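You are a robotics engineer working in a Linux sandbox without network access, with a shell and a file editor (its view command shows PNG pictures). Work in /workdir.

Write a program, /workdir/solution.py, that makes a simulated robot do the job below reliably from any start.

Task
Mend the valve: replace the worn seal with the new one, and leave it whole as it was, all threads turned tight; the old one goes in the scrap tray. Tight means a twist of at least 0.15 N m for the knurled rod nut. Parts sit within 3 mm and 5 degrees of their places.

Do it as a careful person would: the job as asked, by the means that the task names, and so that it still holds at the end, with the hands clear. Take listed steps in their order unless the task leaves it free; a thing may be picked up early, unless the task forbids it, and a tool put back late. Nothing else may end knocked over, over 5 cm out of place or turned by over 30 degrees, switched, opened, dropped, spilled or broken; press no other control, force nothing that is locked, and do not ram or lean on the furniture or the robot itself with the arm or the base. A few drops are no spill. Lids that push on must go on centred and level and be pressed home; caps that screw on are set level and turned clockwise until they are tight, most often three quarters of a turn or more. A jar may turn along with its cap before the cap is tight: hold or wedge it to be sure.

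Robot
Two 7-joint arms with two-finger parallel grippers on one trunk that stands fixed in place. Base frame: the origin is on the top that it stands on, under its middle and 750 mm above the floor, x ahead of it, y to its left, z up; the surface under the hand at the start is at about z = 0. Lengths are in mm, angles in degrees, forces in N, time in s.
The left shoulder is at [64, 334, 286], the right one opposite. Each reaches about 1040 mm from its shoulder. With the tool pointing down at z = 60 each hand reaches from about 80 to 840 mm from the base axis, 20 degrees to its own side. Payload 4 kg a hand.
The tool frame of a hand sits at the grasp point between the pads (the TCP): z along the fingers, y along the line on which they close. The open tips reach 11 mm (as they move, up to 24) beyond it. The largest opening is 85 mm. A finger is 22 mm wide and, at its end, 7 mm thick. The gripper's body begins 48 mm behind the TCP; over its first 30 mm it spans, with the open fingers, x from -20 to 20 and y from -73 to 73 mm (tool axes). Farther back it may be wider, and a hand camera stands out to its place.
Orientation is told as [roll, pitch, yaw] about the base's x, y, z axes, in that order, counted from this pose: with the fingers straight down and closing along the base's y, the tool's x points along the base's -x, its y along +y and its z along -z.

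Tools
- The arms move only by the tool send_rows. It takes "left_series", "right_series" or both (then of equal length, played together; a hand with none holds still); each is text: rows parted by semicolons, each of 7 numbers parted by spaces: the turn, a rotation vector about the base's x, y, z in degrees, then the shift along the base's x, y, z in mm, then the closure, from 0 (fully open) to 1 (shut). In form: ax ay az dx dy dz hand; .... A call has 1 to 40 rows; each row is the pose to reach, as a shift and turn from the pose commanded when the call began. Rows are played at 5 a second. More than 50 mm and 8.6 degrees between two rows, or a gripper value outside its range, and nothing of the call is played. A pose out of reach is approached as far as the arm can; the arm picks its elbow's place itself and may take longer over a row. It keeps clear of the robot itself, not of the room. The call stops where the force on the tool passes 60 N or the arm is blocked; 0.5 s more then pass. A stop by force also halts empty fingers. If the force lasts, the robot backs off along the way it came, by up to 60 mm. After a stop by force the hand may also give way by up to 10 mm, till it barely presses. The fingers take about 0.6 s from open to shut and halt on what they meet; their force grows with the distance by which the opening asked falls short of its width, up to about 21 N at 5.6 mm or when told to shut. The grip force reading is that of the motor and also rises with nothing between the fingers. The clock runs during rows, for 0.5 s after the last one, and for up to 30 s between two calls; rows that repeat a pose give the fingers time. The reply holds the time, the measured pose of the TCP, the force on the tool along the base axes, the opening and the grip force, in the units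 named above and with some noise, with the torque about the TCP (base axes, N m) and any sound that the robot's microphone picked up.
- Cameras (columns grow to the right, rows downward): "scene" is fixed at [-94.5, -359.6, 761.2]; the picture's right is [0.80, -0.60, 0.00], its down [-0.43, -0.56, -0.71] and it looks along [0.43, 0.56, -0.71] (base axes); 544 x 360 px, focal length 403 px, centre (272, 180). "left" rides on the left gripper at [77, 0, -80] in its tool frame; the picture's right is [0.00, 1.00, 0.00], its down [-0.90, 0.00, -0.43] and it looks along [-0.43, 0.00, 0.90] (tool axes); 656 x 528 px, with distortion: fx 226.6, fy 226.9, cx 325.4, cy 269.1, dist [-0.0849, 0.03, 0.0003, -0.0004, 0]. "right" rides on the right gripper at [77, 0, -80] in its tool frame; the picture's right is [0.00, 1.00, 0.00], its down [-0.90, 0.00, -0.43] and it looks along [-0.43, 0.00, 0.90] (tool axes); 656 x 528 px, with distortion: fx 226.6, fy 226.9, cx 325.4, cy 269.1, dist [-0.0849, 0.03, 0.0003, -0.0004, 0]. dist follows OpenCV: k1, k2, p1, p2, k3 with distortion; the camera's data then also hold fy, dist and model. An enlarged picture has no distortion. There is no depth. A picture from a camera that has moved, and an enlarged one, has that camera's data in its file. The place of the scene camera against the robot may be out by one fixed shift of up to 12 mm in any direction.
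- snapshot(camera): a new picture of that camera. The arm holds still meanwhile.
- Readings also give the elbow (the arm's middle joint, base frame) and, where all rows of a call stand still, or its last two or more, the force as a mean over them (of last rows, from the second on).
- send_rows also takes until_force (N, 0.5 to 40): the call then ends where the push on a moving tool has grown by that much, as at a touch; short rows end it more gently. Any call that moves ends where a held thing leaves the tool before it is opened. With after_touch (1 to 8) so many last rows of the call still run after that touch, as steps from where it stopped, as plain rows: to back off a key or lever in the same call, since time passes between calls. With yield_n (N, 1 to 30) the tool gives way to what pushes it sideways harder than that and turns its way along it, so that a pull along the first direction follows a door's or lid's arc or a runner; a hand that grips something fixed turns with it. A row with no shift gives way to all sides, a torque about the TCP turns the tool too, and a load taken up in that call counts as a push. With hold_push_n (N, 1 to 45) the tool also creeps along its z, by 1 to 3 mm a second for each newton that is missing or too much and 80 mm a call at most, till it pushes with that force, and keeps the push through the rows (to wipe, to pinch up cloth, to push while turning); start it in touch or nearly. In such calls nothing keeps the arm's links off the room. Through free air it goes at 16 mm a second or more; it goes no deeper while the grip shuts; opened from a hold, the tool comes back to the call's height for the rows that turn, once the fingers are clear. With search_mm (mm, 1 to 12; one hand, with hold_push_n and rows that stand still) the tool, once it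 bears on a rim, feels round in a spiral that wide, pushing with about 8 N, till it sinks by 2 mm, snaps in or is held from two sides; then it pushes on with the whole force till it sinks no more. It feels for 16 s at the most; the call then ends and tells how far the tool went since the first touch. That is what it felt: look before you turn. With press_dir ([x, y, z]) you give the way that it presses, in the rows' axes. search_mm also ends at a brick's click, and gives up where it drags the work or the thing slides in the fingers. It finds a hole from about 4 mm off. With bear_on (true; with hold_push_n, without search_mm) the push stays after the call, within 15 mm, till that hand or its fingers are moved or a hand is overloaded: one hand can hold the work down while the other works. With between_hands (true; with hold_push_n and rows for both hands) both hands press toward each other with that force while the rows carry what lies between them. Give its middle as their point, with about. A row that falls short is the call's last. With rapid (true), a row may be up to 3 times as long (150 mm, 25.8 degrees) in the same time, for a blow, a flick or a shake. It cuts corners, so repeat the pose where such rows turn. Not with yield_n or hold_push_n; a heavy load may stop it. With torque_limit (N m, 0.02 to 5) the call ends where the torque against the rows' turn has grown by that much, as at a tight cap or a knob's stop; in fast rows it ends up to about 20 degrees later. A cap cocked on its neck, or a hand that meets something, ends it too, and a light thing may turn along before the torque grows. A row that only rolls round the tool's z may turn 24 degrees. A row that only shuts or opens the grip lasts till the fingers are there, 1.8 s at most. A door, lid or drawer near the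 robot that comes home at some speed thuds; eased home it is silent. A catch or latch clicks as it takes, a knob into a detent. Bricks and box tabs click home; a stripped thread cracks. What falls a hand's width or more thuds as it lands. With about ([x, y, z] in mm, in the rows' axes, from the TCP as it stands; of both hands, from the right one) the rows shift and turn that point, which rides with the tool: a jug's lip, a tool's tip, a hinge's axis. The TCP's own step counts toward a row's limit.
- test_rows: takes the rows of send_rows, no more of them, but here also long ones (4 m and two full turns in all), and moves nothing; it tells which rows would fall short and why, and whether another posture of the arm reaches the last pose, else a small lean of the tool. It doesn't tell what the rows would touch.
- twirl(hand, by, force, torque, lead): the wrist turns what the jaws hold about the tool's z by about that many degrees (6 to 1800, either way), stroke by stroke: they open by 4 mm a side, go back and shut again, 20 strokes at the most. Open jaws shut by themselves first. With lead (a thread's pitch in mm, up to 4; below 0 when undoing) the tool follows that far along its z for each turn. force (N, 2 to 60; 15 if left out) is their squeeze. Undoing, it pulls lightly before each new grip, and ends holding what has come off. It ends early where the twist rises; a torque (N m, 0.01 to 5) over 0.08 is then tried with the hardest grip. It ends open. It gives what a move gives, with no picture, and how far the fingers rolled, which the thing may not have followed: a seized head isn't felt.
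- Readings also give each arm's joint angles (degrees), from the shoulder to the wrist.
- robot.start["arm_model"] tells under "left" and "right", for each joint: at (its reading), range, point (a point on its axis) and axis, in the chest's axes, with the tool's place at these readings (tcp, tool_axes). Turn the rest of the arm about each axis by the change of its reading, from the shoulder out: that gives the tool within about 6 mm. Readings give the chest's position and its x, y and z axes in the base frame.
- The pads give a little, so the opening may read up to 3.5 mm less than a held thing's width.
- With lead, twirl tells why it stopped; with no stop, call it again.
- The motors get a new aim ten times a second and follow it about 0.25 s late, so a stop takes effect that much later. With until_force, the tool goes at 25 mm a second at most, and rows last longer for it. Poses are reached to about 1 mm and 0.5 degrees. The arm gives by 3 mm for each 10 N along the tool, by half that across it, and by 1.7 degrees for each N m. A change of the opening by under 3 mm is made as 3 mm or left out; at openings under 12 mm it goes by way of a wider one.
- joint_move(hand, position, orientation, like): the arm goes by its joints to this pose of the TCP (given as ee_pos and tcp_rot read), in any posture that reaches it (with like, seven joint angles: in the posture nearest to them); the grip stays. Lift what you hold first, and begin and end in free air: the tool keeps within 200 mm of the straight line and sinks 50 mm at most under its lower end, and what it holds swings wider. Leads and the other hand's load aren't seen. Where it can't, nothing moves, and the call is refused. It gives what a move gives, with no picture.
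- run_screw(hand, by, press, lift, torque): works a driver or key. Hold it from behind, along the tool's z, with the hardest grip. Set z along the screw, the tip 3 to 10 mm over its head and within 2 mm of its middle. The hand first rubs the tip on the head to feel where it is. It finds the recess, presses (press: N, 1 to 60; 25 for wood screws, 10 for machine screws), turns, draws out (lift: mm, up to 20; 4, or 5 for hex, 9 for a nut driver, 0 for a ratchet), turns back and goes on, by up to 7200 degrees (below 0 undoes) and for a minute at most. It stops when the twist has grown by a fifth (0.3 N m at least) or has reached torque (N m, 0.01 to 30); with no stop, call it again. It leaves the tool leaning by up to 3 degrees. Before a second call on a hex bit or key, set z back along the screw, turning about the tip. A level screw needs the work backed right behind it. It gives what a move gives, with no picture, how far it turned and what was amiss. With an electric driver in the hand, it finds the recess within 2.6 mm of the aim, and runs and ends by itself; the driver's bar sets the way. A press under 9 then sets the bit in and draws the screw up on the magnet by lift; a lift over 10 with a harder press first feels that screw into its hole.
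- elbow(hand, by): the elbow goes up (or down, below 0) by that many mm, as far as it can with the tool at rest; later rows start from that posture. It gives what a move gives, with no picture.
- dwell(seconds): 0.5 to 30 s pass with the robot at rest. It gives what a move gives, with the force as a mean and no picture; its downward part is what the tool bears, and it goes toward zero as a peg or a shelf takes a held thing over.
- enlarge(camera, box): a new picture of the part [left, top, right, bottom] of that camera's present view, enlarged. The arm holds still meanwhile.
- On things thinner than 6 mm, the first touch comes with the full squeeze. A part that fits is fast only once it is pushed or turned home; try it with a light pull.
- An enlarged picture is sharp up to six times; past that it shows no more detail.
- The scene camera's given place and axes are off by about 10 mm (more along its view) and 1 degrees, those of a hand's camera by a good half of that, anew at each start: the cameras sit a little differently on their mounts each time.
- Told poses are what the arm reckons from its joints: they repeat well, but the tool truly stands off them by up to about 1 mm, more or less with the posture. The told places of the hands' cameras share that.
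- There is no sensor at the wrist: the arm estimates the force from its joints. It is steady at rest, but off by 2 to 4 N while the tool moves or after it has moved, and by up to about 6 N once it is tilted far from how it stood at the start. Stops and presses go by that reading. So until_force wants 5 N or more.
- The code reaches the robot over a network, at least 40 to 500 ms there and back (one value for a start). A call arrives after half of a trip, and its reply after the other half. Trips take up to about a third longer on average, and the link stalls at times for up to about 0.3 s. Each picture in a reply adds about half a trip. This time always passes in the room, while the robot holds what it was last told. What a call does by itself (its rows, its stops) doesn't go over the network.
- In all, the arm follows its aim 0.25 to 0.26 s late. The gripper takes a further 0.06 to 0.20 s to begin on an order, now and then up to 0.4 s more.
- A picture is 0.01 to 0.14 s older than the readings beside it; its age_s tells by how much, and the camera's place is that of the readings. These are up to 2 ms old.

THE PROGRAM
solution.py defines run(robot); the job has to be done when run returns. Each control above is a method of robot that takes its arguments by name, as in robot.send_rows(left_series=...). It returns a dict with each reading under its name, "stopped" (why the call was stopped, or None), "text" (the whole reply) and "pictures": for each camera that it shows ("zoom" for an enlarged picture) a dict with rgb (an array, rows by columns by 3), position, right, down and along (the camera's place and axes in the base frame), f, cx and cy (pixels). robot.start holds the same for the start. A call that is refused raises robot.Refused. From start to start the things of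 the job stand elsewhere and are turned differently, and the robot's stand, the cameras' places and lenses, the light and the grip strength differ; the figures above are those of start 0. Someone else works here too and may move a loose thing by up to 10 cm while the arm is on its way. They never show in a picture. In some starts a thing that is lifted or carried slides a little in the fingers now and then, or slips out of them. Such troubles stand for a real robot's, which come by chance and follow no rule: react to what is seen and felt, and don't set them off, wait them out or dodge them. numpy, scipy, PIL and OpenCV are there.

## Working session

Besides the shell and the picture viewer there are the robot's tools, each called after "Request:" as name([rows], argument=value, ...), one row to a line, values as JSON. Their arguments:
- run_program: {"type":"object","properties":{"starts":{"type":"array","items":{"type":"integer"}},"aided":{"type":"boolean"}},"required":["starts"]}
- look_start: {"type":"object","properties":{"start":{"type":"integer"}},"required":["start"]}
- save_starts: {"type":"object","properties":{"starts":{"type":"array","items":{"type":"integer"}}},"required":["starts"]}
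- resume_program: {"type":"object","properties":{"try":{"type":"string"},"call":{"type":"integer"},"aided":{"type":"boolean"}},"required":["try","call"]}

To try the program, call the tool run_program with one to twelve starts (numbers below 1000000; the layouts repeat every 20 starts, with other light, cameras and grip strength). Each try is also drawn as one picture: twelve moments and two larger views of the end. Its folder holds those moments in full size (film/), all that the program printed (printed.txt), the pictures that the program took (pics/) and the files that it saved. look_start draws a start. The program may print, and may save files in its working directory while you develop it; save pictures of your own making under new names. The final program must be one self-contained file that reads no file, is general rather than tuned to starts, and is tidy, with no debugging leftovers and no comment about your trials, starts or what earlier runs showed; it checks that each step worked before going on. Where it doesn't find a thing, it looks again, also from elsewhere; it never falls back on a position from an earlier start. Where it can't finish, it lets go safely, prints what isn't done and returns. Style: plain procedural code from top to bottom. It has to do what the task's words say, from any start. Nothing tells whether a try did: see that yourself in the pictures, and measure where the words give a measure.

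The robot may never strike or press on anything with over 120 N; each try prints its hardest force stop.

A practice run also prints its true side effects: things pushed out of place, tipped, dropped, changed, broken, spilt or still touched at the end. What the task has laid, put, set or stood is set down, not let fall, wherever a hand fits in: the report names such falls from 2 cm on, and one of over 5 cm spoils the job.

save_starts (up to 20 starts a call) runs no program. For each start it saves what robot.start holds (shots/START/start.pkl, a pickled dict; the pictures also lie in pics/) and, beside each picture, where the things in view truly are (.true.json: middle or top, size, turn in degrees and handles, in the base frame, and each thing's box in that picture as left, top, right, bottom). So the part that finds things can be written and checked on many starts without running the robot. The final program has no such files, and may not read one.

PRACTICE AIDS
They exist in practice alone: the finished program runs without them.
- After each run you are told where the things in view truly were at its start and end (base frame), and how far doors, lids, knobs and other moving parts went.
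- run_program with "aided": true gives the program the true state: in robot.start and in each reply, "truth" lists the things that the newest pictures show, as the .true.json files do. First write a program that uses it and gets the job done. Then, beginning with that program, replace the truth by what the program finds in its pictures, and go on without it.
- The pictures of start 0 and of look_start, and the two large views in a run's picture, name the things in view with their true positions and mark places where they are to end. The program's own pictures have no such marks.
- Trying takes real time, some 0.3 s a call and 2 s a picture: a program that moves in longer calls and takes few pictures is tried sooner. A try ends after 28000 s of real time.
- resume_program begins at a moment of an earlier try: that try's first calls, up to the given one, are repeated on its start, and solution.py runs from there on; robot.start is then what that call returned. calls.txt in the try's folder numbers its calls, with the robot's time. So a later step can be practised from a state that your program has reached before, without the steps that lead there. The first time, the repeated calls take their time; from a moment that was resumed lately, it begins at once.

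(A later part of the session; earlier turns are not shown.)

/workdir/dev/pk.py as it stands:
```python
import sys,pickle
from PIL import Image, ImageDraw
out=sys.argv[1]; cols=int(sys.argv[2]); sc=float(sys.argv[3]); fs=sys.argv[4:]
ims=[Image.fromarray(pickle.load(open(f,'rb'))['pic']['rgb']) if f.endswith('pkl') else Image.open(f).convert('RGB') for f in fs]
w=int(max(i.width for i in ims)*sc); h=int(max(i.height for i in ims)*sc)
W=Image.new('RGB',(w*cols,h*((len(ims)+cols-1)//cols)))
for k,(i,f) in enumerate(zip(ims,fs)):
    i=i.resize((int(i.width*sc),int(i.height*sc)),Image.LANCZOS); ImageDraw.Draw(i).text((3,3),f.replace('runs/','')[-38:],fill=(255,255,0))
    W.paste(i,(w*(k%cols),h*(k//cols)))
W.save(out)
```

Request:
run_program(starts=[0,1,4], aided=true)

```text
start 0: the program ran to its end; ended at 109 s after 56 calls; force stops 0; side effects: none; picture: runs/010_start0/film.png
truly, at the start (base frame, mm): new seal middle [262.0, 207.0, 7.0], turned 9.0 degrees; air barrel middle [240.0, 72.0, 60.0], turned -90.0 degrees; brass piston middle [240.0, 72.0, 76.0], turned -90.0 degrees; end cover middle [240.0, 72.0, 82.0], turned -90.0 degrees; knurled rod nut middle [240.0, 98.0, 97.0], turned -90.0 degrees; knurled rod nut middle [240.0, 46.0, 97.0], turned -90.0 degrees; scrap tray top [279.0, -92.0, 4.0], turned -66.0 degrees; valve leaflet middle [507.0, 203.0, 133.0], turned -100.0 degrees; scrap tray middle [279.0, -92.0, 20.0], turned -66.0 degrees; parts box middle [690.0, 542.0, 23.0], turned -97.0 degrees; supply carton middle [665.0, -408.0, 55.0], turned -87.0 degrees
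truly, at the end (base frame, mm): new seal middle [262.0, 207.0, 7.0], turned 9.0 degrees; air barrel middle [240.0, 72.0, 60.0], turned -90.0 degrees; brass piston middle [240.0, 72.0, 76.0], turned -90.0 degrees; end cover middle [240.0, 72.0, 82.0], turned -90.0 degrees; knurled rod nut middle [240.0, 98.0, 97.0], turned -96.0 degrees; knurled rod nut middle [240.0, 46.0, 97.0], turned -97.0 degrees; scrap tray top [279.0, -92.0, 4.0], turned -66.0 degrees; scrap tray middle [279.0, -92.0, 20.0], turned -66.0 degrees; valve leaflet middle [507.0, 203.0, 133.0], turned -100.0 degrees; supply carton middle [665.0, -408.0, 55.0], turned -87.0 degrees
0.1 0.0 34.6 F 0.0 -1.2 0.1 Tz 0.03 w 21.8 21.3 q 37 -18 10 83
>> back180 fast [(-96.0, 97.0)]
16 send  t 33.7 | 239.8 98.2 116.9 | -0.1 0.0 34.9 F 0.1 -1.1 0.4 Tz -0.03 w 31.2 0.1 q 37 -18 10 82
17 send  t 38.3 | 240.3 98.0 117.3 | -0.1 0.0 -175.0 F 0.1 -1.7 1.1 Tz -0.05 w 30.8 0.0 q 69 22 -11 -45
18 send  t 39.5 | 240.2 98.0 117.2 | -0.1 0.0 -179.8 F -0.8 -1.1 0.5 Tz 0.22 w 21.8 21.0 q 68 20 -10 -41
>> grip 1 T [0.15, 0.08, 0.14, 0.06, 0.1, 0.16, -0.11, 0.01, 0.22, 0.08] 0.09 lag 0.19
29 send  t 48.7 | 239.5 98.0 117.0 | -0.2 0.0 99.9 F 0.0 -1.0 -1.7 Tz 0.0 w 30.8 0.1 q 51 -2 1 27
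30 send  t 51.7 | 240.1 97.7 116.9 | 0.2 -0.1 -175.1 F 0.7 -1.7 -0.6 Tz 0.03 w 30.8 0.0 q 68 20 -11 -45
31 send  t 52.7 | 240.1 97.8 116.7 | 0.1 -0.1 179.8 F -0.1 -0.4 -2.1 Tz -0.06 w 30.8 0.1 q 67 19 -10 -41
>> grip 0.64 T [0.05, 0.02, -0.05, 0.02, 0.06, 0.11, 0.02, 0.08, 0.0, 0.0] 0.03 lag 0.0
>> after steps [(-96.0, 97.0)]
43 send  t 63.9 | 239.9 97.5 117.3 | 0.0 0.1 -175.0 F 0.7 0.1 -0.3 Tz 0.12 w 30.8 0.1 q 70 22 -11 -45
44 twir hand=left by=120 force=20 torque=0.2 lead=1 t 73.8 | 239.4 97.8 117.0 | -0.1 0.0 64.8 F -0.6 -1.6 -0.2 Tz -0.01 w 33.5 0.2 q 31 -26 15 47 fingers rolled: 120.0 strokes: 2
>> twirl 0.2 None 120.0 [31.1, 18.9, -26.0, 129.3, 14.7, 34.4, 47.1]
>> twirl [(-96.0, 97.0)]
46 send  t 78.0 | 239.6 98.1 116.7 | 0.0 -0.2 -174.9 F 0.1 0.7 -1.7 Tz 0.02 w 30.8 0.0 q 55 4 -2 -54
47 twir hand=left by=120 force=20 torque=0.5 lead=1 t 86.2 | 239.7 98.0 115.9 | -0.2 0.2 64.9 F -1.5 0.2 -0.9 Tz 0.01 w 33.5 0.0 q 27 -31 18 44 fingers rolled: 120.0 strokes: 2
>> twirl 0.5 None 120.0 [26.9, 19.8, -31.1, 129.5, 17.9, 34.4, 43.8]
>> twirl [(-96.0, 97.0)]
49 send  t 87.6 | 239.6 97.7 141.1 | -0.3 0.2 64.9 F 0.1 -0.7 -1.5 Tz -0.15 w 30.8 0.0 q 24 -34 14 48
50 send  t 90.0 | 240.2 46.4 140.3 | 0.4 -0.3 125.1 F -0.5 0.2 -0.4 Tz 0.01 w 30.8 0.1 q 42 -18 8 -11
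51 send  t 91.2 | 240.1 46.4 117.4 | 0.4 -0.3 125.0 F 1.2 -1.0 0.0 Tz 0.09 w 30.8 0.1 q 43 -18 10 -13
52 send  t 93.8 | 239.6 46.0 117.8 | 0.1 0.0 -144.9 F 0.2 -1.8 -0.7 Tz 0.1 w 21.4 21.2 q 63 7 -4 -88
>> second loosened90 [(0.0, 97.0)]
54 send  t 95.4 | 239.7 46.1 117.8 | 0.1 -0.1 -144.9 F 0.7 -1.3 -0.7 Tz 0.13 w 30.8 0.0 q 63 7 -4 -88
55 twir hand=left by=240 force=15 torque=0.25 lead=1 t 109.1 | 240.6 45.7 118.0 | -0.2 -0.2 -25.2 F -0.2 -1.9 -1.6 Tz 0.09 w 33.5 0.0 q 15 -60 42 104 fingers rolled: 240.0 strokes: 2
>> twirl None 240.0 [14.8, 34.7, -60.3, 121.4, 42.0, 47.7, 104.2]
>> twirl [(-97.0, 97.0)]
>> gripforce max

start 1: the program ran to its end; ended at 121 s after 56 calls; force stops 0; side effects: none; picture: runs/010_start1/film.png
truly, at the start (base frame, mm): new seal middle [148.0, 147.0, 7.0], turned -136.0 degrees; air barrel middle [240.0, 72.0, 60.0], turned -90.0 degrees; brass piston middle [240.0, 72.0, 76.0], turned -90.0 degrees; end cover middle [240.0, 72.0, 82.0], turned -90.0 degrees; knurled rod nut middle [240.0, 98.0, 97.0], turned -90.0 degrees; knurled rod nut middle [240.0, 46.0, 97.0], turned -90.0 degrees; scrap tray top [240.0, -118.0, 4.0], turned -69.0 degrees; valve leaflet middle [443.0, -46.0, 133.0], turned -91.0 degrees; scrap tray middle [240.0, -118.0, 20.0], turned -69.0 degrees; parts box middle [690.0, 542.0, 23.0], turned -97.0 degrees
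truly, at the end (base frame, mm): new seal middle [148.0, 147.0, 7.0], turned -136.0 degrees; air barrel middle [240.0, 72.0, 60.0], turned -90.0 degrees; brass piston middle [240.0, 72.0, 76.0], turned -90.0 degrees; end cover middle [240.0, 72.0, 82.0], turned -90.0 degrees; knurled rod nut middle [240.0, 98.0, 97.0], turned -113.0 degrees; knurled rod nut middle [240.0, 46.0, 97.0], turned -99.0 degrees; scrap tray top [240.0, -118.0, 4.0], turned -69.0 degrees; scrap tray middle [240.0, -118.0, 20.0], turned -69.0 degrees; valve leaflet middle [443.0, -46.0, 133.0], turned -91.0 degrees; supply carton middle [665.0, -408.0, 55.0], turned -87.0 degrees

17 send  t 38.1 | 240.0 98.3 116.9 | 0.0 -0.1 -175.0 F 0.5 1.2 -0.4 Tz 0.33 w 31.4 0.0 q 63 14 -7 -49
18 send  t 39.6 | 240.3 98.1 116.9 | 0.1 -0.1 -179.7 F -0.3 1.5 0.3 Tz 0.49 w 21.8 38.6 q 62 12 -7 -45
>> grip 1 T [0.54, 0.5, 0.34, 0.37, 0.3, 0.33, 0.56, 0.57, 0.34, 0.25] 0.41 lag 0.46
29 send  t 49.3 | 240.2 98.5 116.8 | -0.1 0.0 100.1 F -1.5 0.7 -0.9 Tz 0.22 w 31.4 0.0 q 46 -7 4 24
30 send  t 52.3 | 240.2 97.8 117.2 | 0.0 0.3 -175.1 F -1.0 1.3 -0.2 Tz 0.26 w 31.4 0.0 q 63 13 -6 -50
31 send  t 53.3 | 240.1 98.0 116.9 | -0.1 0.2 179.8 F -1.4 0.8 -0.8 Tz 0.14 w 31.4 0.0 q 62 12 -6 -46
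>> grip 0.64 T [0.1, 0.22, 0.01, 0.24, 0.24, 0.2, 0.24, 0.22, 0.28, 0.2] 0.2 lag 0.04
>> after steps [(-112.0, 97.0)]
43 send  t 64.6 | 239.6 98.3 117.0 | -0.1 0.2 -175.0 F -0.6 1.9 -0.3 Tz 0.46 w 31.4 0.0 q 63 13 -6 -50
44 twir hand=left by=120 force=20 torque=0.2 lead=1 t 77.0 | 239.7 98.1 116.8 | 0.0 0.1 169.0 F -1.3 0.9 0.2 Tz 0.17 w 32.6 0.0 q 59 8 -4 -36 fingers rolled: 15.0 strokes: 2 stopped: the twist at the wrist rose to the torque asked for
>> twirl 0.2 the twist at the wrist rose to the torque asked for 15.0 [58.9, 16.5, 8.3, 130.3, -4.1, 33.3, -36.5]
>> twirl [(-112.0, 97.0)]
46 send  t 78.4 | 240.0 98.1 116.9 | 0.0 0.2 -175.0 F -0.1 1.2 -0.1 Tz 0.28 w 32.6 0.1 q 62 12 -6 -50
47 twir hand=left by=120 force=20 torque=0.5 lead=1 t 88.3 | 240.1 98.2 116.7 | -0.1 -0.2 64.9 F -1.3 1.8 -0.6 Tz 0.29 w 32.9 0.1 q 28 -30 17 44 fingers rolled: 120.0 strokes: 2
>> twirl 0.5 None 120.0 [28.3, 19.6, -29.6, 129.2, 17.2, 34.8, 44.5]
>> twirl [(-113.0, 97.0)]
49 send  t 89.7 | 239.2 97.9 142.2 | -0.1 -0.2 64.9 F -1.0 3.0 -0.8 Tz 0.21 w 32.9 0.0 q 26 -32 13 48
50 send  t 92.1 | 239.5 45.5 140.4 | -0.1 0.1 125.1 F 0.2 1.1 -0.7 Tz 0.14 w 32.9 0.1 q 44 -17 8 -12
51 send  t 93.3 | 239.4 45.6 116.7 | -0.1 0.1 125.0 F -1.8 2.2 1.1 Tz 0.11 w 32.9 0.0 q 45 -16 10 -13
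52 send  t 96.1 | 240.2 45.9 117.2 | 0.1 -0.1 -144.8 F 0.7 1.5 -0.8 Tz 0.26 w 21.5 38.8 q 64 8 -5 -88
>> second loosened90 [(0.0, 97.0)]
54 send  t 97.9 | 240.1 45.9 117.2 | 0.1 -0.1 -144.9 F 0.6 1.1 -0.9 Tz 0.24 w 31.4 0.0 q 63 8 -5 -88
55 twir hand=left by=240 force=15 torque=0.25 lead=1 t 120.6 | 240.0 46.0 116.8 | -0.2 0.2 166.5 F -0.6 1.4 -0.3 Tz 0.17 w 32.9 0.1 q 54 -5 4 -48 fingers rolled: 99.0 strokes: 4 stopped: the twist at the wrist rose to the torque asked for
>> twirl the twist at the wrist rose to the torque asked for 99.0 [53.6, 21.0, -5.2, 122.7, 3.6, 36.5, -47.8]
>> twirl [(-99.0, 97.0)]
>> gripforce max

start 4: the program ran to its end; ended at 135 s after 56 calls; force stops 0; side effects: none; picture: runs/010_start4/film.png
truly, at the start (base frame, mm): new seal middle [402.0, 235.0, 7.0], turned 11.0 degrees; air barrel middle [240.0, 22.0, 60.0], turned -90.0 degrees; brass piston middle [240.0, 22.0, 76.0], turned -90.0 degrees; end cover middle [240.0, 22.0, 82.0], turned -90.0 degrees; knurled rod nut middle [240.0, 48.0, 97.0], turned -90.0 degrees; knurled rod nut middle [240.0, -4.0, 97.0], turned -90.0 degrees; scrap tray top [144.0, -194.0, 4.0], turned -62.0 degrees; valve leaflet middle [576.0, -1.0, 133.0], turned -82.0 degrees
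truly, at the end (base frame, mm): new seal middle [402.0, 235.0, 7.0], turned 11.0 degrees; air barrel middle [240.0, 22.0, 60.0], turned -90.0 degrees; brass piston middle [240.0, 22.0, 76.0], turned -90.0 degrees; end cover middle [240.0, 22.0, 82.0], turned -90.0 degrees; knurled rod nut middle [240.0, 48.0, 97.0], turned -97.0 degrees; knurled rod nut middle [240.0, -4.0, 97.0], turned -98.0 degrees; scrap tray top [144.0, -194.0, 4.0], turned -62.0 degrees; scrap tray middle [144.0, -194.0, 20.0], turned -62.0 degrees; valve leaflet middle [576.0, -1.0, 133.0], turned -82.0 degrees; supply carton middle [665.0, -458.0, 55.0], turned -87.0 degrees

16 send  t 33.9 | 239.6 47.9 117.6 | 0.0 -0.3 30.2 F -0.2 0.8 0.0 Tz 0.06 w 30.8 0.0 q 38 -25 16 76
17 send  t 38.6 | 239.7 47.7 117.1 | 0.1 -0.2 -179.8 F 0.7 1.8 0.8 Tz 0.02 w 30.8 0.1 q 69 15 -9 -48
18 send  t 40.0 | 239.9 47.9 117.1 | 0.0 -0.2 175.7 F 1.2 0.9 1.0 Tz 0.15 w 21.9 22.7 q 68 14 -8 -44
>> grip 1 T [0.11, 0.07, 0.08, -0.01, 0.15, 0.03, -0.03, 0.1, -0.07, 0.05] 0.05 lag 0.23
29 send  t 50.2 | 240.0 47.7 116.8 | 0.0 0.1 95.3 F -0.4 1.8 -1.0 Tz 0.0 w 30.8 0.1 q 50 -9 5 22
30 send  t 53.4 | 239.8 47.6 116.7 | 0.0 -0.2 -179.8 F 0.6 0.6 0.3 Tz 0.01 w 30.8 0.0 q 68 14 -9 -48
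31 send  t 54.5 | 239.5 47.6 116.6 | 0.0 -0.2 175.1 F 0.9 0.8 1.1 Tz -0.05 w 30.8 0.1 q 67 13 -8 -44
>> grip 0.64 T [-0.04, 0.08, 0.04, 0.05, -0.05, 0.0, -0.1, 0.07, 0.0, 0.01] 0.01 lag -0.06
>> after steps [(-97.0, 97.0)]
43 send  t 66.6 | 240.2 47.5 117.2 | 0.0 -0.2 -179.8 F -0.4 3.0 -0.3 Tz -0.08 w 30.8 0.1 q 68 14 -8 -48
44 twir hand=left by=120 force=20 torque=0.2 lead=1 t 82.4 | 240.1 47.5 116.8 | 0.1 0.2 138.1 F 1.0 0.4 -0.4 Tz -0.01 w 32.8 0.0 q 58 1 -0 -15 fingers rolled: 102.0 strokes: 3 stopped: the twist at the wrist rose to the torque asked for
>> twirl 0.2 the twist at the wrist rose to the torque asked for 102.0 [57.8, 20.5, 0.7, 123.2, -0.4, 36.0, -14.9]
>> twirl [(-97.0, 97.0)]
46 send  t 84.7 | 239.8 48.2 116.4 | 0.0 0.0 -179.6 F 0.4 1.5 0.2 Tz 0.09 w 32.8 0.0 q 66 11 -7 -51
47 twir hand=left by=120 force=20 torque=0.5 lead=1 t 102.2 | 239.7 47.6 115.9 | -0.2 0.1 91.4 F 2.3 0.6 0.2 Tz 0.1 w 32.8 0.0 q 42 -20 13 18 fingers rolled: 120.0 strokes: 4
>> twirl 0.5 None 120.0 [41.9, 22.3, -20.0, 122.6, 12.8, 36.8, 17.9]
>> twirl [(-97.0, 97.0)]
49 send  t 103.8 | 239.5 47.6 141.9 | -0.3 0.1 91.4 F 0.6 0.3 -0.1 Tz -0.16 w 32.8 0.0 q 40 -22 11 20
50 send  t 105.4 | 240.1 -4.3 140.2 | 0.0 -0.1 120.3 F 1.3 1.6 -0.6 Tz 0.05 w 32.8 0.2 q 51 -14 8 -10
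51 send  t 106.7 | 240.1 -3.8 117.0 | 0.0 -0.1 120.3 F -1.0 0.0 -0.8 Tz 0.16 w 32.8 0.0 q 52 -13 9 -11
52 send  t 109.6 | 239.8 -4.0 117.4 | 0.0 -0.2 -149.7 F 0.7 1.2 0.1 Tz 0.09 w 21.6 23.1 q 69 11 -7 -84
>> second loosened90 [(-1.0, 97.0)]
54 send  t 111.4 | 239.8 -4.0 117.4 | 0.0 -0.2 -149.6 F 0.8 1.3 -0.2 Tz 0.06 w 30.8 0.1 q 69 11 -7 -84
55 twir hand=left by=240 force=15 torque=0.25 lead=1 t 134.3 | 240.6 -4.4 117.5 | -0.2 -0.1 -39.8 F 0.1 1.5 0.2 Tz 0.06 w 32.8 0.1 q 22 -60 44 116 fingers rolled: 240.0 strokes: 4
>> twirl None 240.0 [21.6, 39.6, -59.7, 113.7, 43.6, 52.6, 115.5]
>> twirl [(-98.0, 97.0)]
>> gripforce max
```

```bash
cd /workdir; for d in $(ls -d runs/* | tail -3); do echo $d; grep -E '^>>|heard|Error' $d/printed.txt | cut -c1-220; done
```

```text
runs/010_start0
>> orig [(-90.0, 97.0)]
>> loosened90 [(0.0, 97.0)]
>> back80 [(-80.0, 97.0)]
>> back120 [(-93.0, 97.0)]
>> back180 fast [(-96.0, 97.0)]
>> grip 1 T [0.15, 0.08, 0.14, 0.06, 0.1, 0.16, -0.11, 0.01, 0.22, 0.08] 0.09 lag 0.19
>> grip 0.64 T [0.05, 0.02, -0.05, 0.02, 0.06, 0.11, 0.02, 0.08, 0.0, 0.0] 0.03 lag 0.0
>> after steps [(-96.0, 97.0)]
>> twirl 0.2 None 120.0 [31.1, 18.9, -26.0, 129.3, 14.7, 34.4, 47.1]
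>> twirl [(-96.0, 97.0)]
>> twirl 0.5 None 120.0 [26.9, 19.8, -31.1, 129.5, 17.9, 34.4, 43.8]
>> twirl [(-96.0, 97.0)]
>> second loosened90 [(0.0, 97.0)]
>> twirl None 240.0 [14.8, 34.7, -60.3, 121.4, 42.0, 47.7, 104.2]
>> twirl [(-97.0, 97.0)]
>> gripforce max
runs/010_start1
>> orig [(-90.0, 97.0)]
>> loosened90 [(0.0, 97.0)]
>> back80 [(-80.0, 97.0)]
>> back120 [(-107.0, 97.0)]
>> back180 fast [(-111.0, 97.0)]
>> grip 1 T [0.54, 0.5, 0.34, 0.37, 0.3, 0.33, 0.56, 0.57, 0.34, 0.25] 0.41 lag 0.46
>> grip 0.64 T [0.1, 0.22, 0.01, 0.24, 0.24, 0.2, 0.24, 0.22, 0.28, 0.2] 0.2 lag 0.04
>> after steps [(-112.0, 97.0)]
>> twirl 0.2 the twist at the wrist rose to the torque asked for 15.0 [58.9, 16.5, 8.3, 130.3, -4.1, 33.3, -36.5]
>> twirl [(-112.0, 97.0)]
>> twirl 0.5 None 120.0 [28.3, 19.6, -29.6, 129.2, 17.2, 34.8, 44.5]
>> twirl [(-113.0, 97.0)]
>> second loosened90 [(0.0, 97.0)]
>> twirl the twist at the wrist rose to the torque asked for 99.0 [53.6, 21.0, -5.2, 122.7, 3.6, 36.5, -47.8]
>> twirl [(-99.0, 97.0)]
>> gripforce max
runs/010_start4
>> orig [(-90.0, 97.0)]
>> loosened90 [(-1.0, 97.0)]
>> back80 [(-82.0, 97.0)]
>> back120 [(-95.0, 97.0)]
>> back180 fast [(-97.0, 97.0)]
>> grip 1 T [0.11, 0.07, 0.08, -0.01, 0.15, 0.03, -0.03, 0.1, -0.07, 0.05] 0.05 lag 0.23
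>> grip 0.64 T [-0.04, 0.08, 0.04, 0.05, -0.05, 0.0, -0.1, 0.07, 0.0, 0.01] 0.01 lag -0.06
>> after steps [(-97.0, 97.0)]
>> twirl 0.2 the twist at the wrist rose to the torque asked for 102.0 [57.8, 20.5, 0.7, 123.2, -0.4, 36.0, -14.9]
>> twirl [(-97.0, 97.0)]
>> twirl 0.5 None 120.0 [41.9, 22.3, -20.0, 122.6, 12.8, 36.8, 17.9]
>> twirl [(-97.0, 97.0)]
>> second loosened90 [(-1.0, 97.0)]
>> twirl None 240.0 [21.6, 39.6, -59.7, 113.7, 43.6, 52.6, 115.5]
>> twirl [(-98.0, 97.0)]
>> gripforce max
```

```bash
cd /workdir
python3 dev/pk.py /tmp/m.png 4 0.6 runs/009_start3/0{06,09,11,13}_survey.pkl runs/009_start2/0{06,09,11,13}_survey.pkl runs/009_start4/0{15,17,19,21}_calib.pkl
```

```text
(no output)
```

View /tmp/m.png

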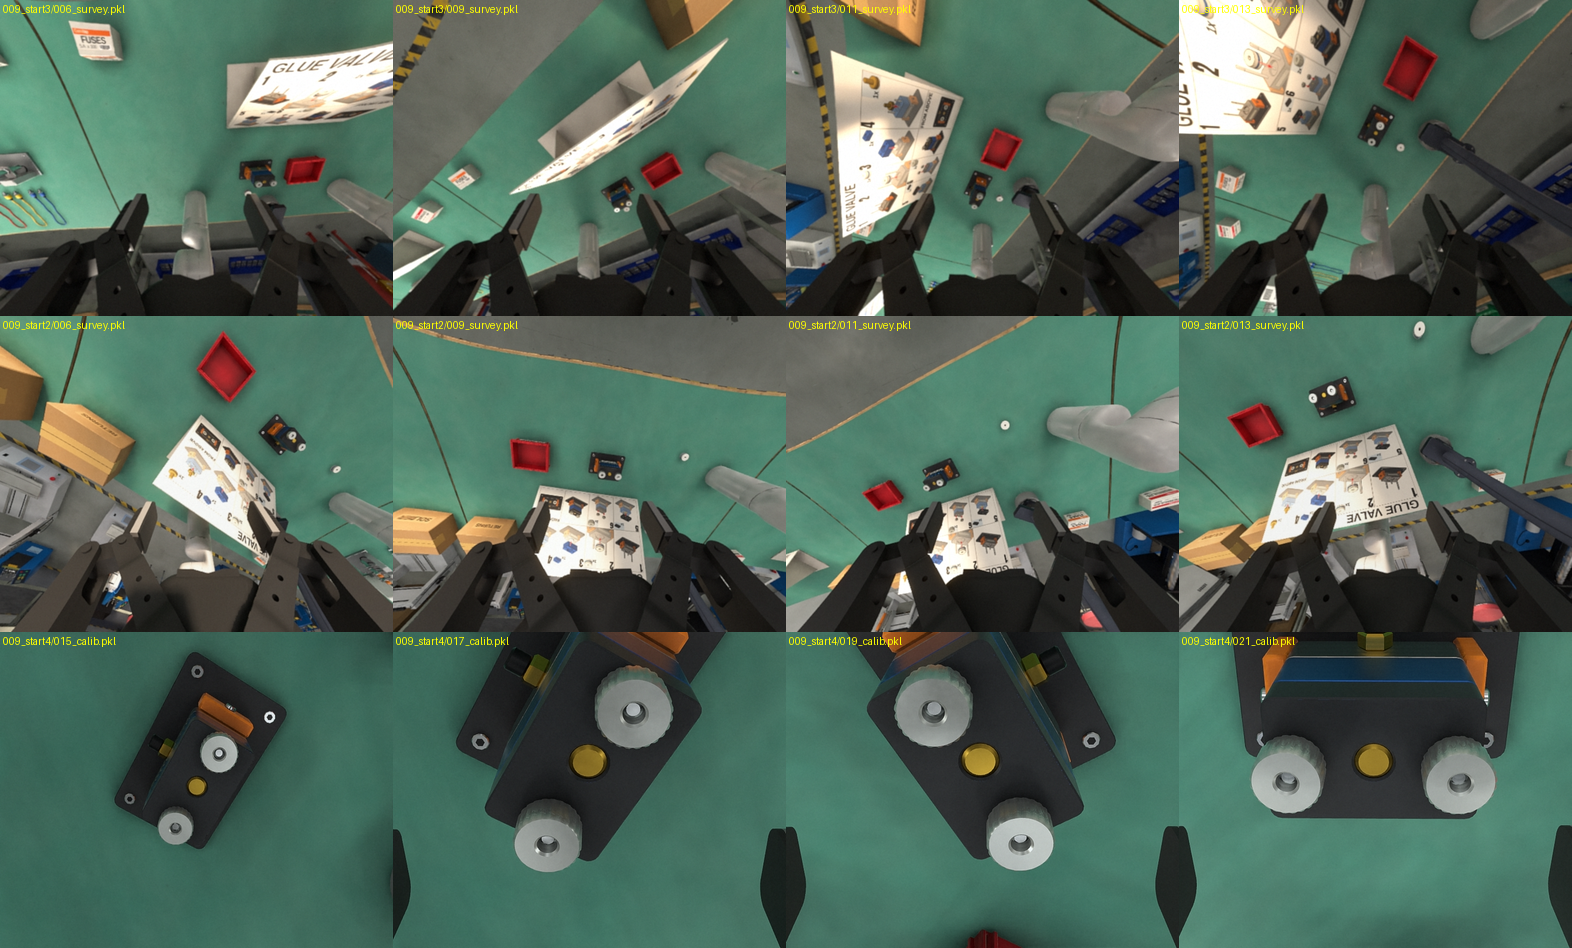

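```bash
cd /workdir; mkdir -p src; cat > src/b_camera.py <<'E'
# ---------------------------------------------------------------- poses and cameras

def wrap(angle):
    return (angle + 180.0) % 360.0 - 180.0


def turn(axis, degrees):
    return Rotation.from_rotvec(np.asarray(axis, float) * degrees, degrees=True).as_matrix()


def frame(position, axes=np.eye(3)):
    pose = np.eye(4)
    pose[:3, :3], pose[:3, 3] = axes, position
    return pose


def carry_points(pose, points):
    return np.asarray(points, float) @ pose[:3, :3].T + pose[:3, 3]


def heading(pose):
    return np.degrees(np.arctan2(pose[1, 0], pose[0, 0]))


def make_view(picture, mount=np.zeros(6)):
    """A picture with its camera; mount is the camera's shift (mm) and turn (degrees) off its told place."""
    told = Rotation.from_matrix(np.array([picture["right"], picture["down"], picture["along"]]).T).as_matrix()
    return {"pose": frame(picture["position"], told) @ frame(mount[:3], turn(mount[3:], 1.0)),
            "focal": np.array([picture["f"], picture.get("fy", picture["f"])]),
            "centre": np.array([picture["cx"], picture["cy"]]) - 0.5,
            "dist": picture.get("dist"), "rgb": picture.get("rgb")}


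def project(view, points):
    """Pixel places of base-frame points; what is behind the camera lands far outside."""
    local = (np.asarray(points, float) - view["pose"][:3, 3]) @ view["pose"][:3, :3]
    ray = local[..., :2] / np.maximum(local[..., 2:], 1e-3)
    ray = np.where(local[..., 2:] > 1e-3, np.clip(ray, -30.0, 30.0), 30.0)
    if view["dist"] is not None:
        k1, k2, p1, p2, k3 = view["dist"]
        x, y = ray[..., 0], ray[..., 1]
        r2 = x * x + y * y
        gain = 1 + r2 * (k1 + r2 * (k2 + r2 * k3))
        ray = np.stack([x * gain + 2 * p1 * x * y + p2 * (r2 + 2 * x * x),
                        y * gain + p1 * (r2 + 2 * y * y) + 2 * p2 * x * y], -1)
    return ray * view["focal"] + view["centre"]


def sample(image, pixels):
    """Values of an image at pixel places (rows by columns by 2), zero outside it."""
    return cv2.remap(image, pixels.astype(np.float32), None, cv2.INTER_LINEAR)


def pixels_per_mm(view, point):
    return view["focal"][0] / ((point - view["pose"][:3, 3]) @ view["pose"][:3, 2])
E
cat > src/c_fit.py <<'E'
# ---------------------------------------------------------------- fitting shapes to the edges of a picture

def edge_field(view):
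    """Edge strength (0 to 1) and direction of each pixel, as a vector of twice the edge normal's angle."""
    if "edges" not in view:
        light = np.log(cv2.GaussianBlur(view["rgb"].astype(np.float32), (0, 0), 1.1) + 25.0)
        gx, gy = cv2.Scharr(light, -1, 1, 0) / 32, cv2.Scharr(light, -1, 0, 1) / 32
        power = (gx * gx + gy * gy).sum(2)
        noise = np.sqrt(np.median(power))
        strength = np.sqrt(power)
        gain = (strength / (strength + 6 * noise + 0.01)) ** 2 / (power + 1e-9)
        view["edges"] = np.dstack([(gx * gx - gy * gy).sum(2) * gain, (2 * gx * gy).sum(2) * gain]).astype(np.float32)
    return view["edges"]


def seen_edges(view, shape, pose):
    """The shape's edge points that face the camera, and their normals in the picture."""
    eye = carry_points(np.linalg.inv(pose), view["pose"][:3, 3]) - shape[:, 0]
    eye /= np.linalg.norm(eye, axis=1, keepdims=True)
    edges = shape[((eye * shape[:, 2]).sum(1) > 0) & ((eye * shape[:, 3]).sum(1) <= 0)]
    points = carry_points(pose, edges[:, 0])
    along = project(view, points + 0.1 * edges[:, 1] @ pose[:3, :3].T) - project(view, points)
    along /= np.linalg.norm(along, axis=1, keepdims=True) + 1e-9
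    return points, along[:, ::-1] * [1, -1]


def edge_response(field, pixels, normals):
    doubled = np.stack([normals[:, 0] ** 2 - normals[:, 1] ** 2, 2 * normals[:, 0] * normals[:, 1]], -1)
    return (sample(field, pixels) * doubled).sum(-1)


def twisted(pose, axes, step):
    """The pose shifted along, and turned at its own origin about, the given axes."""
    return frame(pose[:3, 3] + axes @ step[:3], turn(axes @ step[3:], 1.0) @ pose[:3, :3])


def search_shape(view, shape, pose, axes, spans, grain):
    """The best pose on a grid that reaches spans (three in mm, three in degrees) each way from the given one."""
    field = cv2.GaussianBlur(edge_field(view), (0, 0), max(0.5, 0.55 * grain * pixels_per_mm(view, pose[:3, 3])))
    reach = np.linalg.norm(shape[:, 0], axis=1).mean()
    steps = [grain] * 3 + [np.degrees(grain / reach)] * 3
    ticks = [np.linspace(-span, span, 2 * int(np.ceil(span / step)) + 1) for span, step in zip(spans, steps)]
    shifts = np.array(list(itertools.product(*ticks[:3])))
    best, best_score = pose, -np.inf
    for angles in itertools.product(*ticks[3:]):
        turned = twisted(pose, axes, np.array([0, 0, 0, *angles]))
        points, normals = seen_edges(view, shape, turned)
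        every = max(1, len(points) // 200)
        pixels = project(view, points[::every] + (shifts @ axes.T)[:, None])
        scores = edge_response(field, pixels, normals[::every]).mean(1)
        if scores.max() > best_score:
            best_score = scores.max()
            best = frame(turned[:3, 3] + axes @ shifts[scores.argmax()], turned[:3, :3])
    return best


def refine_shape(view, shape, pose, axes, free, grain):
    """Draws the shape's edges onto the picture's. Gives the pose and the share of edges that found a match."""
    field, scale = edge_field(view), pixels_per_mm(view, pose[:3, 3])
    free = np.flatnonzero(free)
    for width in np.geomspace(max(0.6 * grain * scale, 1.0), 1.0, 18):
        points, normals = seen_edges(view, shape, pose)
        pixels = project(view, points)
        offsets = np.linspace(-2.5, 2.5, 21) * width
        response = edge_response(field, pixels + offsets[:, None, None] * normals, normals).clip(0) ** 2
        weights = response * np.exp(-0.5 * (offsets[:, None] / width) ** 2)
        total = weights.sum(0)
        error = (weights * offsets[:, None]).sum(0) / (total + 1e-9)
        trust = np.sqrt(total / (total + 0.15))
        own = carry_points(np.linalg.inv(pose), points)
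        slopes = np.array([((project(view, carry_points(twisted(pose, axes, 0.01 * np.eye(6)[k]), own)) - pixels)
                            * normals).sum(1) / 0.01 for k in free]).T * trust[:, None]
        step = np.zeros(6)
        step[free] = np.linalg.solve(slopes.T @ slopes + np.eye(len(free)), slopes.T @ (error * trust))
        pose = twisted(pose, axes, 1.4 * step)
    points, normals = seen_edges(view, shape, pose)
    offsets = np.linspace(-1, 1, 5)[:, None, None] * max(1.0, 0.2 * scale)
    response = edge_response(field, project(view, points) + offsets * normals, normals).max(0)
    return pose, float((response / 0.25).clip(0, 1).mean())


def fit_shape(view, shape, pose, spans, axes=np.eye(3), grain=1.2, free=None):
    pose = search_shape(view, shape, pose, axes, spans, grain)
    return refine_shape(view, shape, pose, axes, spans if free is None else free, grain)
E
cat > src/a_head.py <<'E'
import itertools

import cv2
import numpy as np
from scipy import ndimage
from scipy.optimize import least_squares
from scipy.spatial.transform import Rotation

X, Y, Z = np.eye(3)
E
cat > src/b_shapes.py <<'E'
# ---------------------------------------------------------------- shapes
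# A shape is a list of edge points: place, direction, a face normal that must look at the camera, and one that must not.

def outline(length, width, corner):
    """Points about 1.5 mm apart round a rounded rectangle, with their outward normals."""
    angles = np.linspace(0, 2 * np.pi, 720, endpoint=False) + 1e-6
    normals = np.stack([np.cos(angles), np.sin(angles), 0 * angles], 1)
    points = np.sign(normals) * [length / 2 - corner, width / 2 - corner, 0] + corner * normals
    both = np.hstack([points, normals])[[*range(720), 0]]
    run = np.r_[0, np.cumsum(np.linalg.norm(np.diff(both[:, :3], axis=0), axis=1))]
    marks = np.linspace(0, run[-1], max(20, int(run[-1] / 1.5)), endpoint=False)
    both = np.stack([np.interp(marks, run, column) for column in both.T], 1)
    return both[:, :3], both[:, 3:]


def loop(length, width, corner, centre, up, out=0.0):
    """A level edge, seen from where the face with the normal up * z + out * outward is seen."""
    points, normals = outline(length, width, corner)
    return np.stack([points + centre, np.cross(Z, normals), up * Z + out * normals, 0 * normals], 1)


def ring(diameter, centre, up, out=0.0):
    return loop(diameter, diameter, diameter / 2, centre, up, out)


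def flanks(diameter, low, high):
    """The two sides of an upright cylinder, as they show from anywhere."""
    edges = []
    for angle, z, way in itertools.product(range(0, 360, 10), np.arange(low + 0.75, high, 1.5), (-5, 5)):
        edges.append([turn(Z, angle) @ [diameter / 2, 0, z], Z, turn(Z, angle + way) @ X, turn(Z, angle - way) @ X])
    return np.array(edges)


def moved(shape, shift):
    return shape + np.array([shift, [0, 0, 0], [0, 0, 0], [0, 0, 0]])
E
cat > dev/v0.py <<'E'
import glob,pickle,sys
for f in ['a_head','b_camera','b_shapes','c_fit']: exec(open(f'/workdir/src/{f}.py').read())
def load(f): return pickle.load(open(f,'rb'))
def ortho(view,pose,half,res=0.1):
    g=np.arange(-half[0],half[0],res); h=np.arange(-half[1],half[1],res)
    P=np.stack([*np.meshgrid(g,h),np.zeros((len(h),len(g)))],-1)
    return sample(view['rgb'],project(view,carry_points(pose,P)))
def overlay(view,shape,pose,col=(255,0,255),img=None):
    im=view['rgb'].copy() if img is None else img
    p,n=seen_edges(view,shape,pose)
    for u in project(view,p): cv2.circle(im,(int(u[0]*16),int(u[1]*16)),14,col,-1,cv2.LINE_AA,4)
    return im
def mosaic(ims,cols,f='/tmp/m.png',sc=1):
    h=max(i.shape[0] for i in ims); w=max(i.shape[1] for i in ims)
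    W=np.zeros((h*((len(ims)+cols-1)//cols),w*cols,3),np.uint8)
    for k,i in enumerate(ims): W[h*(k//cols):h*(k//cols)+i.shape[0],w*(k%cols):w*(k%cols)+i.shape[1]]=i
    cv2.imwrite(f,cv2.resize(W,None,fx=sc,fy=sc,interpolation=cv2.INTER_AREA)[...,::-1])
def radial(view,pose,rs):
    a=np.linspace(0,2*np.pi,90,endpoint=False); out=[]
    for r in rs:
        sh=ring(2*r,[0,0,0],1); p,n=seen_edges(view,sh,pose)
        out.append(edge_response(edge_field(view),project(view,p)[None],n).mean())
    return np.array(out)
E
cat > dev/t1.py <<'E'
exec(open('/workdir/dev/v0.py').read())
import time
nut=np.vstack([ring(20.6,[0,0,0],1),ring(8.2,[0,0,0],1),ring(6.6,[0,0,-.8],1)])
top=np.vstack([moved(nut,[26,0,104]),moved(nut,[-26,0,104]),ring(10.6,[0,0,90],1),ring(12,[0,0,89.3],1)])
top=moved(top,[0,0,-104])
T={1:(240,72,-90),2:(380.4,12.5,45),3:(190,72,-90),4:(240,22,-90)}
ims=[]
for s,(x,y,a) in T.items():
    P0=frame([x,y,104],turn(Z,a)); obs=[]
    for f in sorted(glob.glob(f'runs/009_start{s}/*calib.pkl')):
        pic=load(f)['pic']; v=make_view(pic); t=time.time()
        P,q=fit_shape(v,top,P0,[14,14,8,0,0,0],grain=1.5,free=[1,1,1,1,1,1])
        obs.append((pic,project(v,carry_points(P,[[26,0,0],[-26,0,0]]))))
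        print(s,P[:3,3].round(1),round(heading(P),1),P[:2,2].round(3),round(q,2),round(time.time()-t,2))
    def res(u):
        P=frame([u[6],u[7],104],turn(Z,u[8])); K=carry_points(P,[[26,0,0],[-26,0,0]])
        return np.r_[np.concatenate([(project(make_view(p,u[:6]),K)-o).ravel()/pixels_per_mm(make_view(p),K[0]) for p,o in obs])/0.2,u[:3]/5,u[3:6]/0.6]
    r=least_squares(res,np.r_[np.zeros(6),x,y,a]); print(r.x.round(2)); print((r.fun[:-6]*0.2).round(2))
    u=r.x; P=frame([u[6],u[7],104],turn(Z,u[8]))
    v=make_view(obs[1][0],u[:6]); P,q=refine_shape(v,top,P,np.eye(3),[1,1,0,0,0,1],1)
    ims.append(ortho(v,P,(42,16)))
    rs=np.arange(2.5,11.6,0.1); pr=sum(radial(v,P@frame([d,0,0]),rs) for d in(26,-26))/2
    print('peaks',[(round(2*rs[i],1),round(pr[i],2)) for i in range(1,len(rs)-1) if pr[i]>pr[i-1] and pr[i]>pr[i+1] and pr[i]>0.08])
mosaic(ims,2)
E
python3 dev/t1.py
```

```text
1 [243.9  78.5  98.5] -89.3 [0.008 0.01 ] 1.0 0.24
1 [242.7  78.   98.2] -89.2 [-0.002  0.008] 0.97 0.13
1 [233.5  71.4  98.6] -89.7 [ 0.011 -0.022] 0.95 0.14
1 [235.7  77.3  97.4] -89.4 [-0.002 -0.01 ] 0.97 0.14
1 [245.4  70.7 101.7] -90.3 [0.005 0.057] 0.95 0.13
1 [243.9  66.3  97.6] -89.7 [-0.     0.014] 0.95 0.15
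[ 4.550e+00 -7.900e-01 -7.440e+00 -1.100e-01  4.800e-01  1.700e-01
  2.399e+02  7.182e+01 -8.937e+01]
[ 0.02  0.02 -0.01 -0.01  0.07 -0.18  0.01 -0.13 -0.09 -0.03 -0.13 -0.06
  0.07  0.09  0.02  0.07 -0.01  0.06 -0.09 -0.02  0.1   0.11  0.06  0.06]
peaks [(np.float64(6.0), np.float64(0.26)), (np.float64(8.0), np.float64(0.41)), (np.float64(20.6), np.float64(0.6))]
2 [374.5   7.9  96.1] 45.3 [-0.032  0.034] 0.99 0.14
2 [373.5  10.1  95.2] 45.4 [-0.005  0.012] 0.96 0.15
2 [387.    8.6  95.7] 45.5 [-0.011 -0.015] 0.97 0.18
2 [382.    6.2  99.7] 44.6 [-0.06  -0.022] 0.95 0.15
2 [374.5  16.6  97.3] 45.9 [0.019 0.036] 0.95 0.15
2 [381.8  20.5  95.8] 45.3 [0.016 0.002] 0.97 0.14
[-6.1100e+00 -9.1000e-01 -8.6900e+00 -7.2000e-01 -3.7000e-01 -9.0000e-02
  3.8083e+02  1.3020e+01  4.5340e+01]
[ 0.05  0.01 -0.05  0.   -0.19  0.01 -0.03  0.02 -0.04  0.08 -0.04  0.11
  0.12  0.02  0.16 -0.08 -0.09  0.05 -0.09  0.07  0.11 -0.09  0.08 -0.19]
peaks [(np.float64(6.0), np.float64(0.2)), (np.float64(8.2), np.float64(0.46)), (np.float64(20.6), np.float64(0.67))]
3 [186.6  73.4 105.6] -89.9 [0.018 0.032] 1.0 0.2
3 [187.1  74.  107.3] -89.1 [0.015 0.051] 0.91 0.16
3 [189.4  68.2 107.9] -91.0 [-0.006 -0.048] 0.9 0.15
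3 [184.3  70.4 104.4] -90.1 [-0.02   0.006] 0.94 0.16
3 [190.3  75.  107.5] -90.8 [0.018 0.049] 0.95 0.15
3 [194.7  72.3 104.2] -90.1 [0.002 0.   ] 0.97 0.16
[-7.5000e-01 -6.2900e+00 -1.6200e+00 -6.0000e-01 -2.2000e-01 -9.0000e-02
  1.8969e+02  7.1410e+01 -9.0010e+01]
[-0.03 -0.02  0.03  0.08  0.19 -0.09 -0.03 -0.09 -0.19  0.01 -0.21  0.23
  0.   -0.24 -0.02 -0.12  0.02 -0.15 -0.05 -0.07  0.13  0.16  0.19  0.25]
peaks [(np.float64(5.8), np.float64(0.25)), (np.float64(8.0), np.float64(0.27)), (np.float64(20.6), np.float64(0.5))]
4 [240.8  21.   97. ] -89.5 [0.017 0.03 ] 1.0 0.14
4 [241.4  21.4  97.5] -89.3 [0.005 0.031] 0.95 0.15
4 [239.6  22.4  96.8] -90.1 [ 0.003 -0.024] 0.96 0.14
4 [240.1  22.4  95.7] -89.7 [0.    0.005] 0.95 0.15
4 [240.4  20.4  98.2] -90.4 [0.015 0.036] 0.97 0.15
4 [240.3  20.8  95.8] -89.8 [ 0.003 -0.004] 0.95 0.15
[ 1.4800e+00  2.7500e+00 -7.5300e+00 -2.6000e-01 -2.4000e-01 -1.1000e-01
  2.4018e+02  2.1610e+01 -8.9720e+01]
[ 0.01 -0.03 -0.02  0.03 -0.03  0.07 -0.04  0.02  0.15  0.02  0.09 -0.08
 -0.1   0.09 -0.09  0.08  0.01 -0.11  0.07 -0.14 -0.02  0.03 -0.05  0.02]
peaks [(np.float64(5.8), np.float64(0.34)), (np.float64(8.2), np.float64(0.3)), (np.float64(20.8), np.float64(0.56))]
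```

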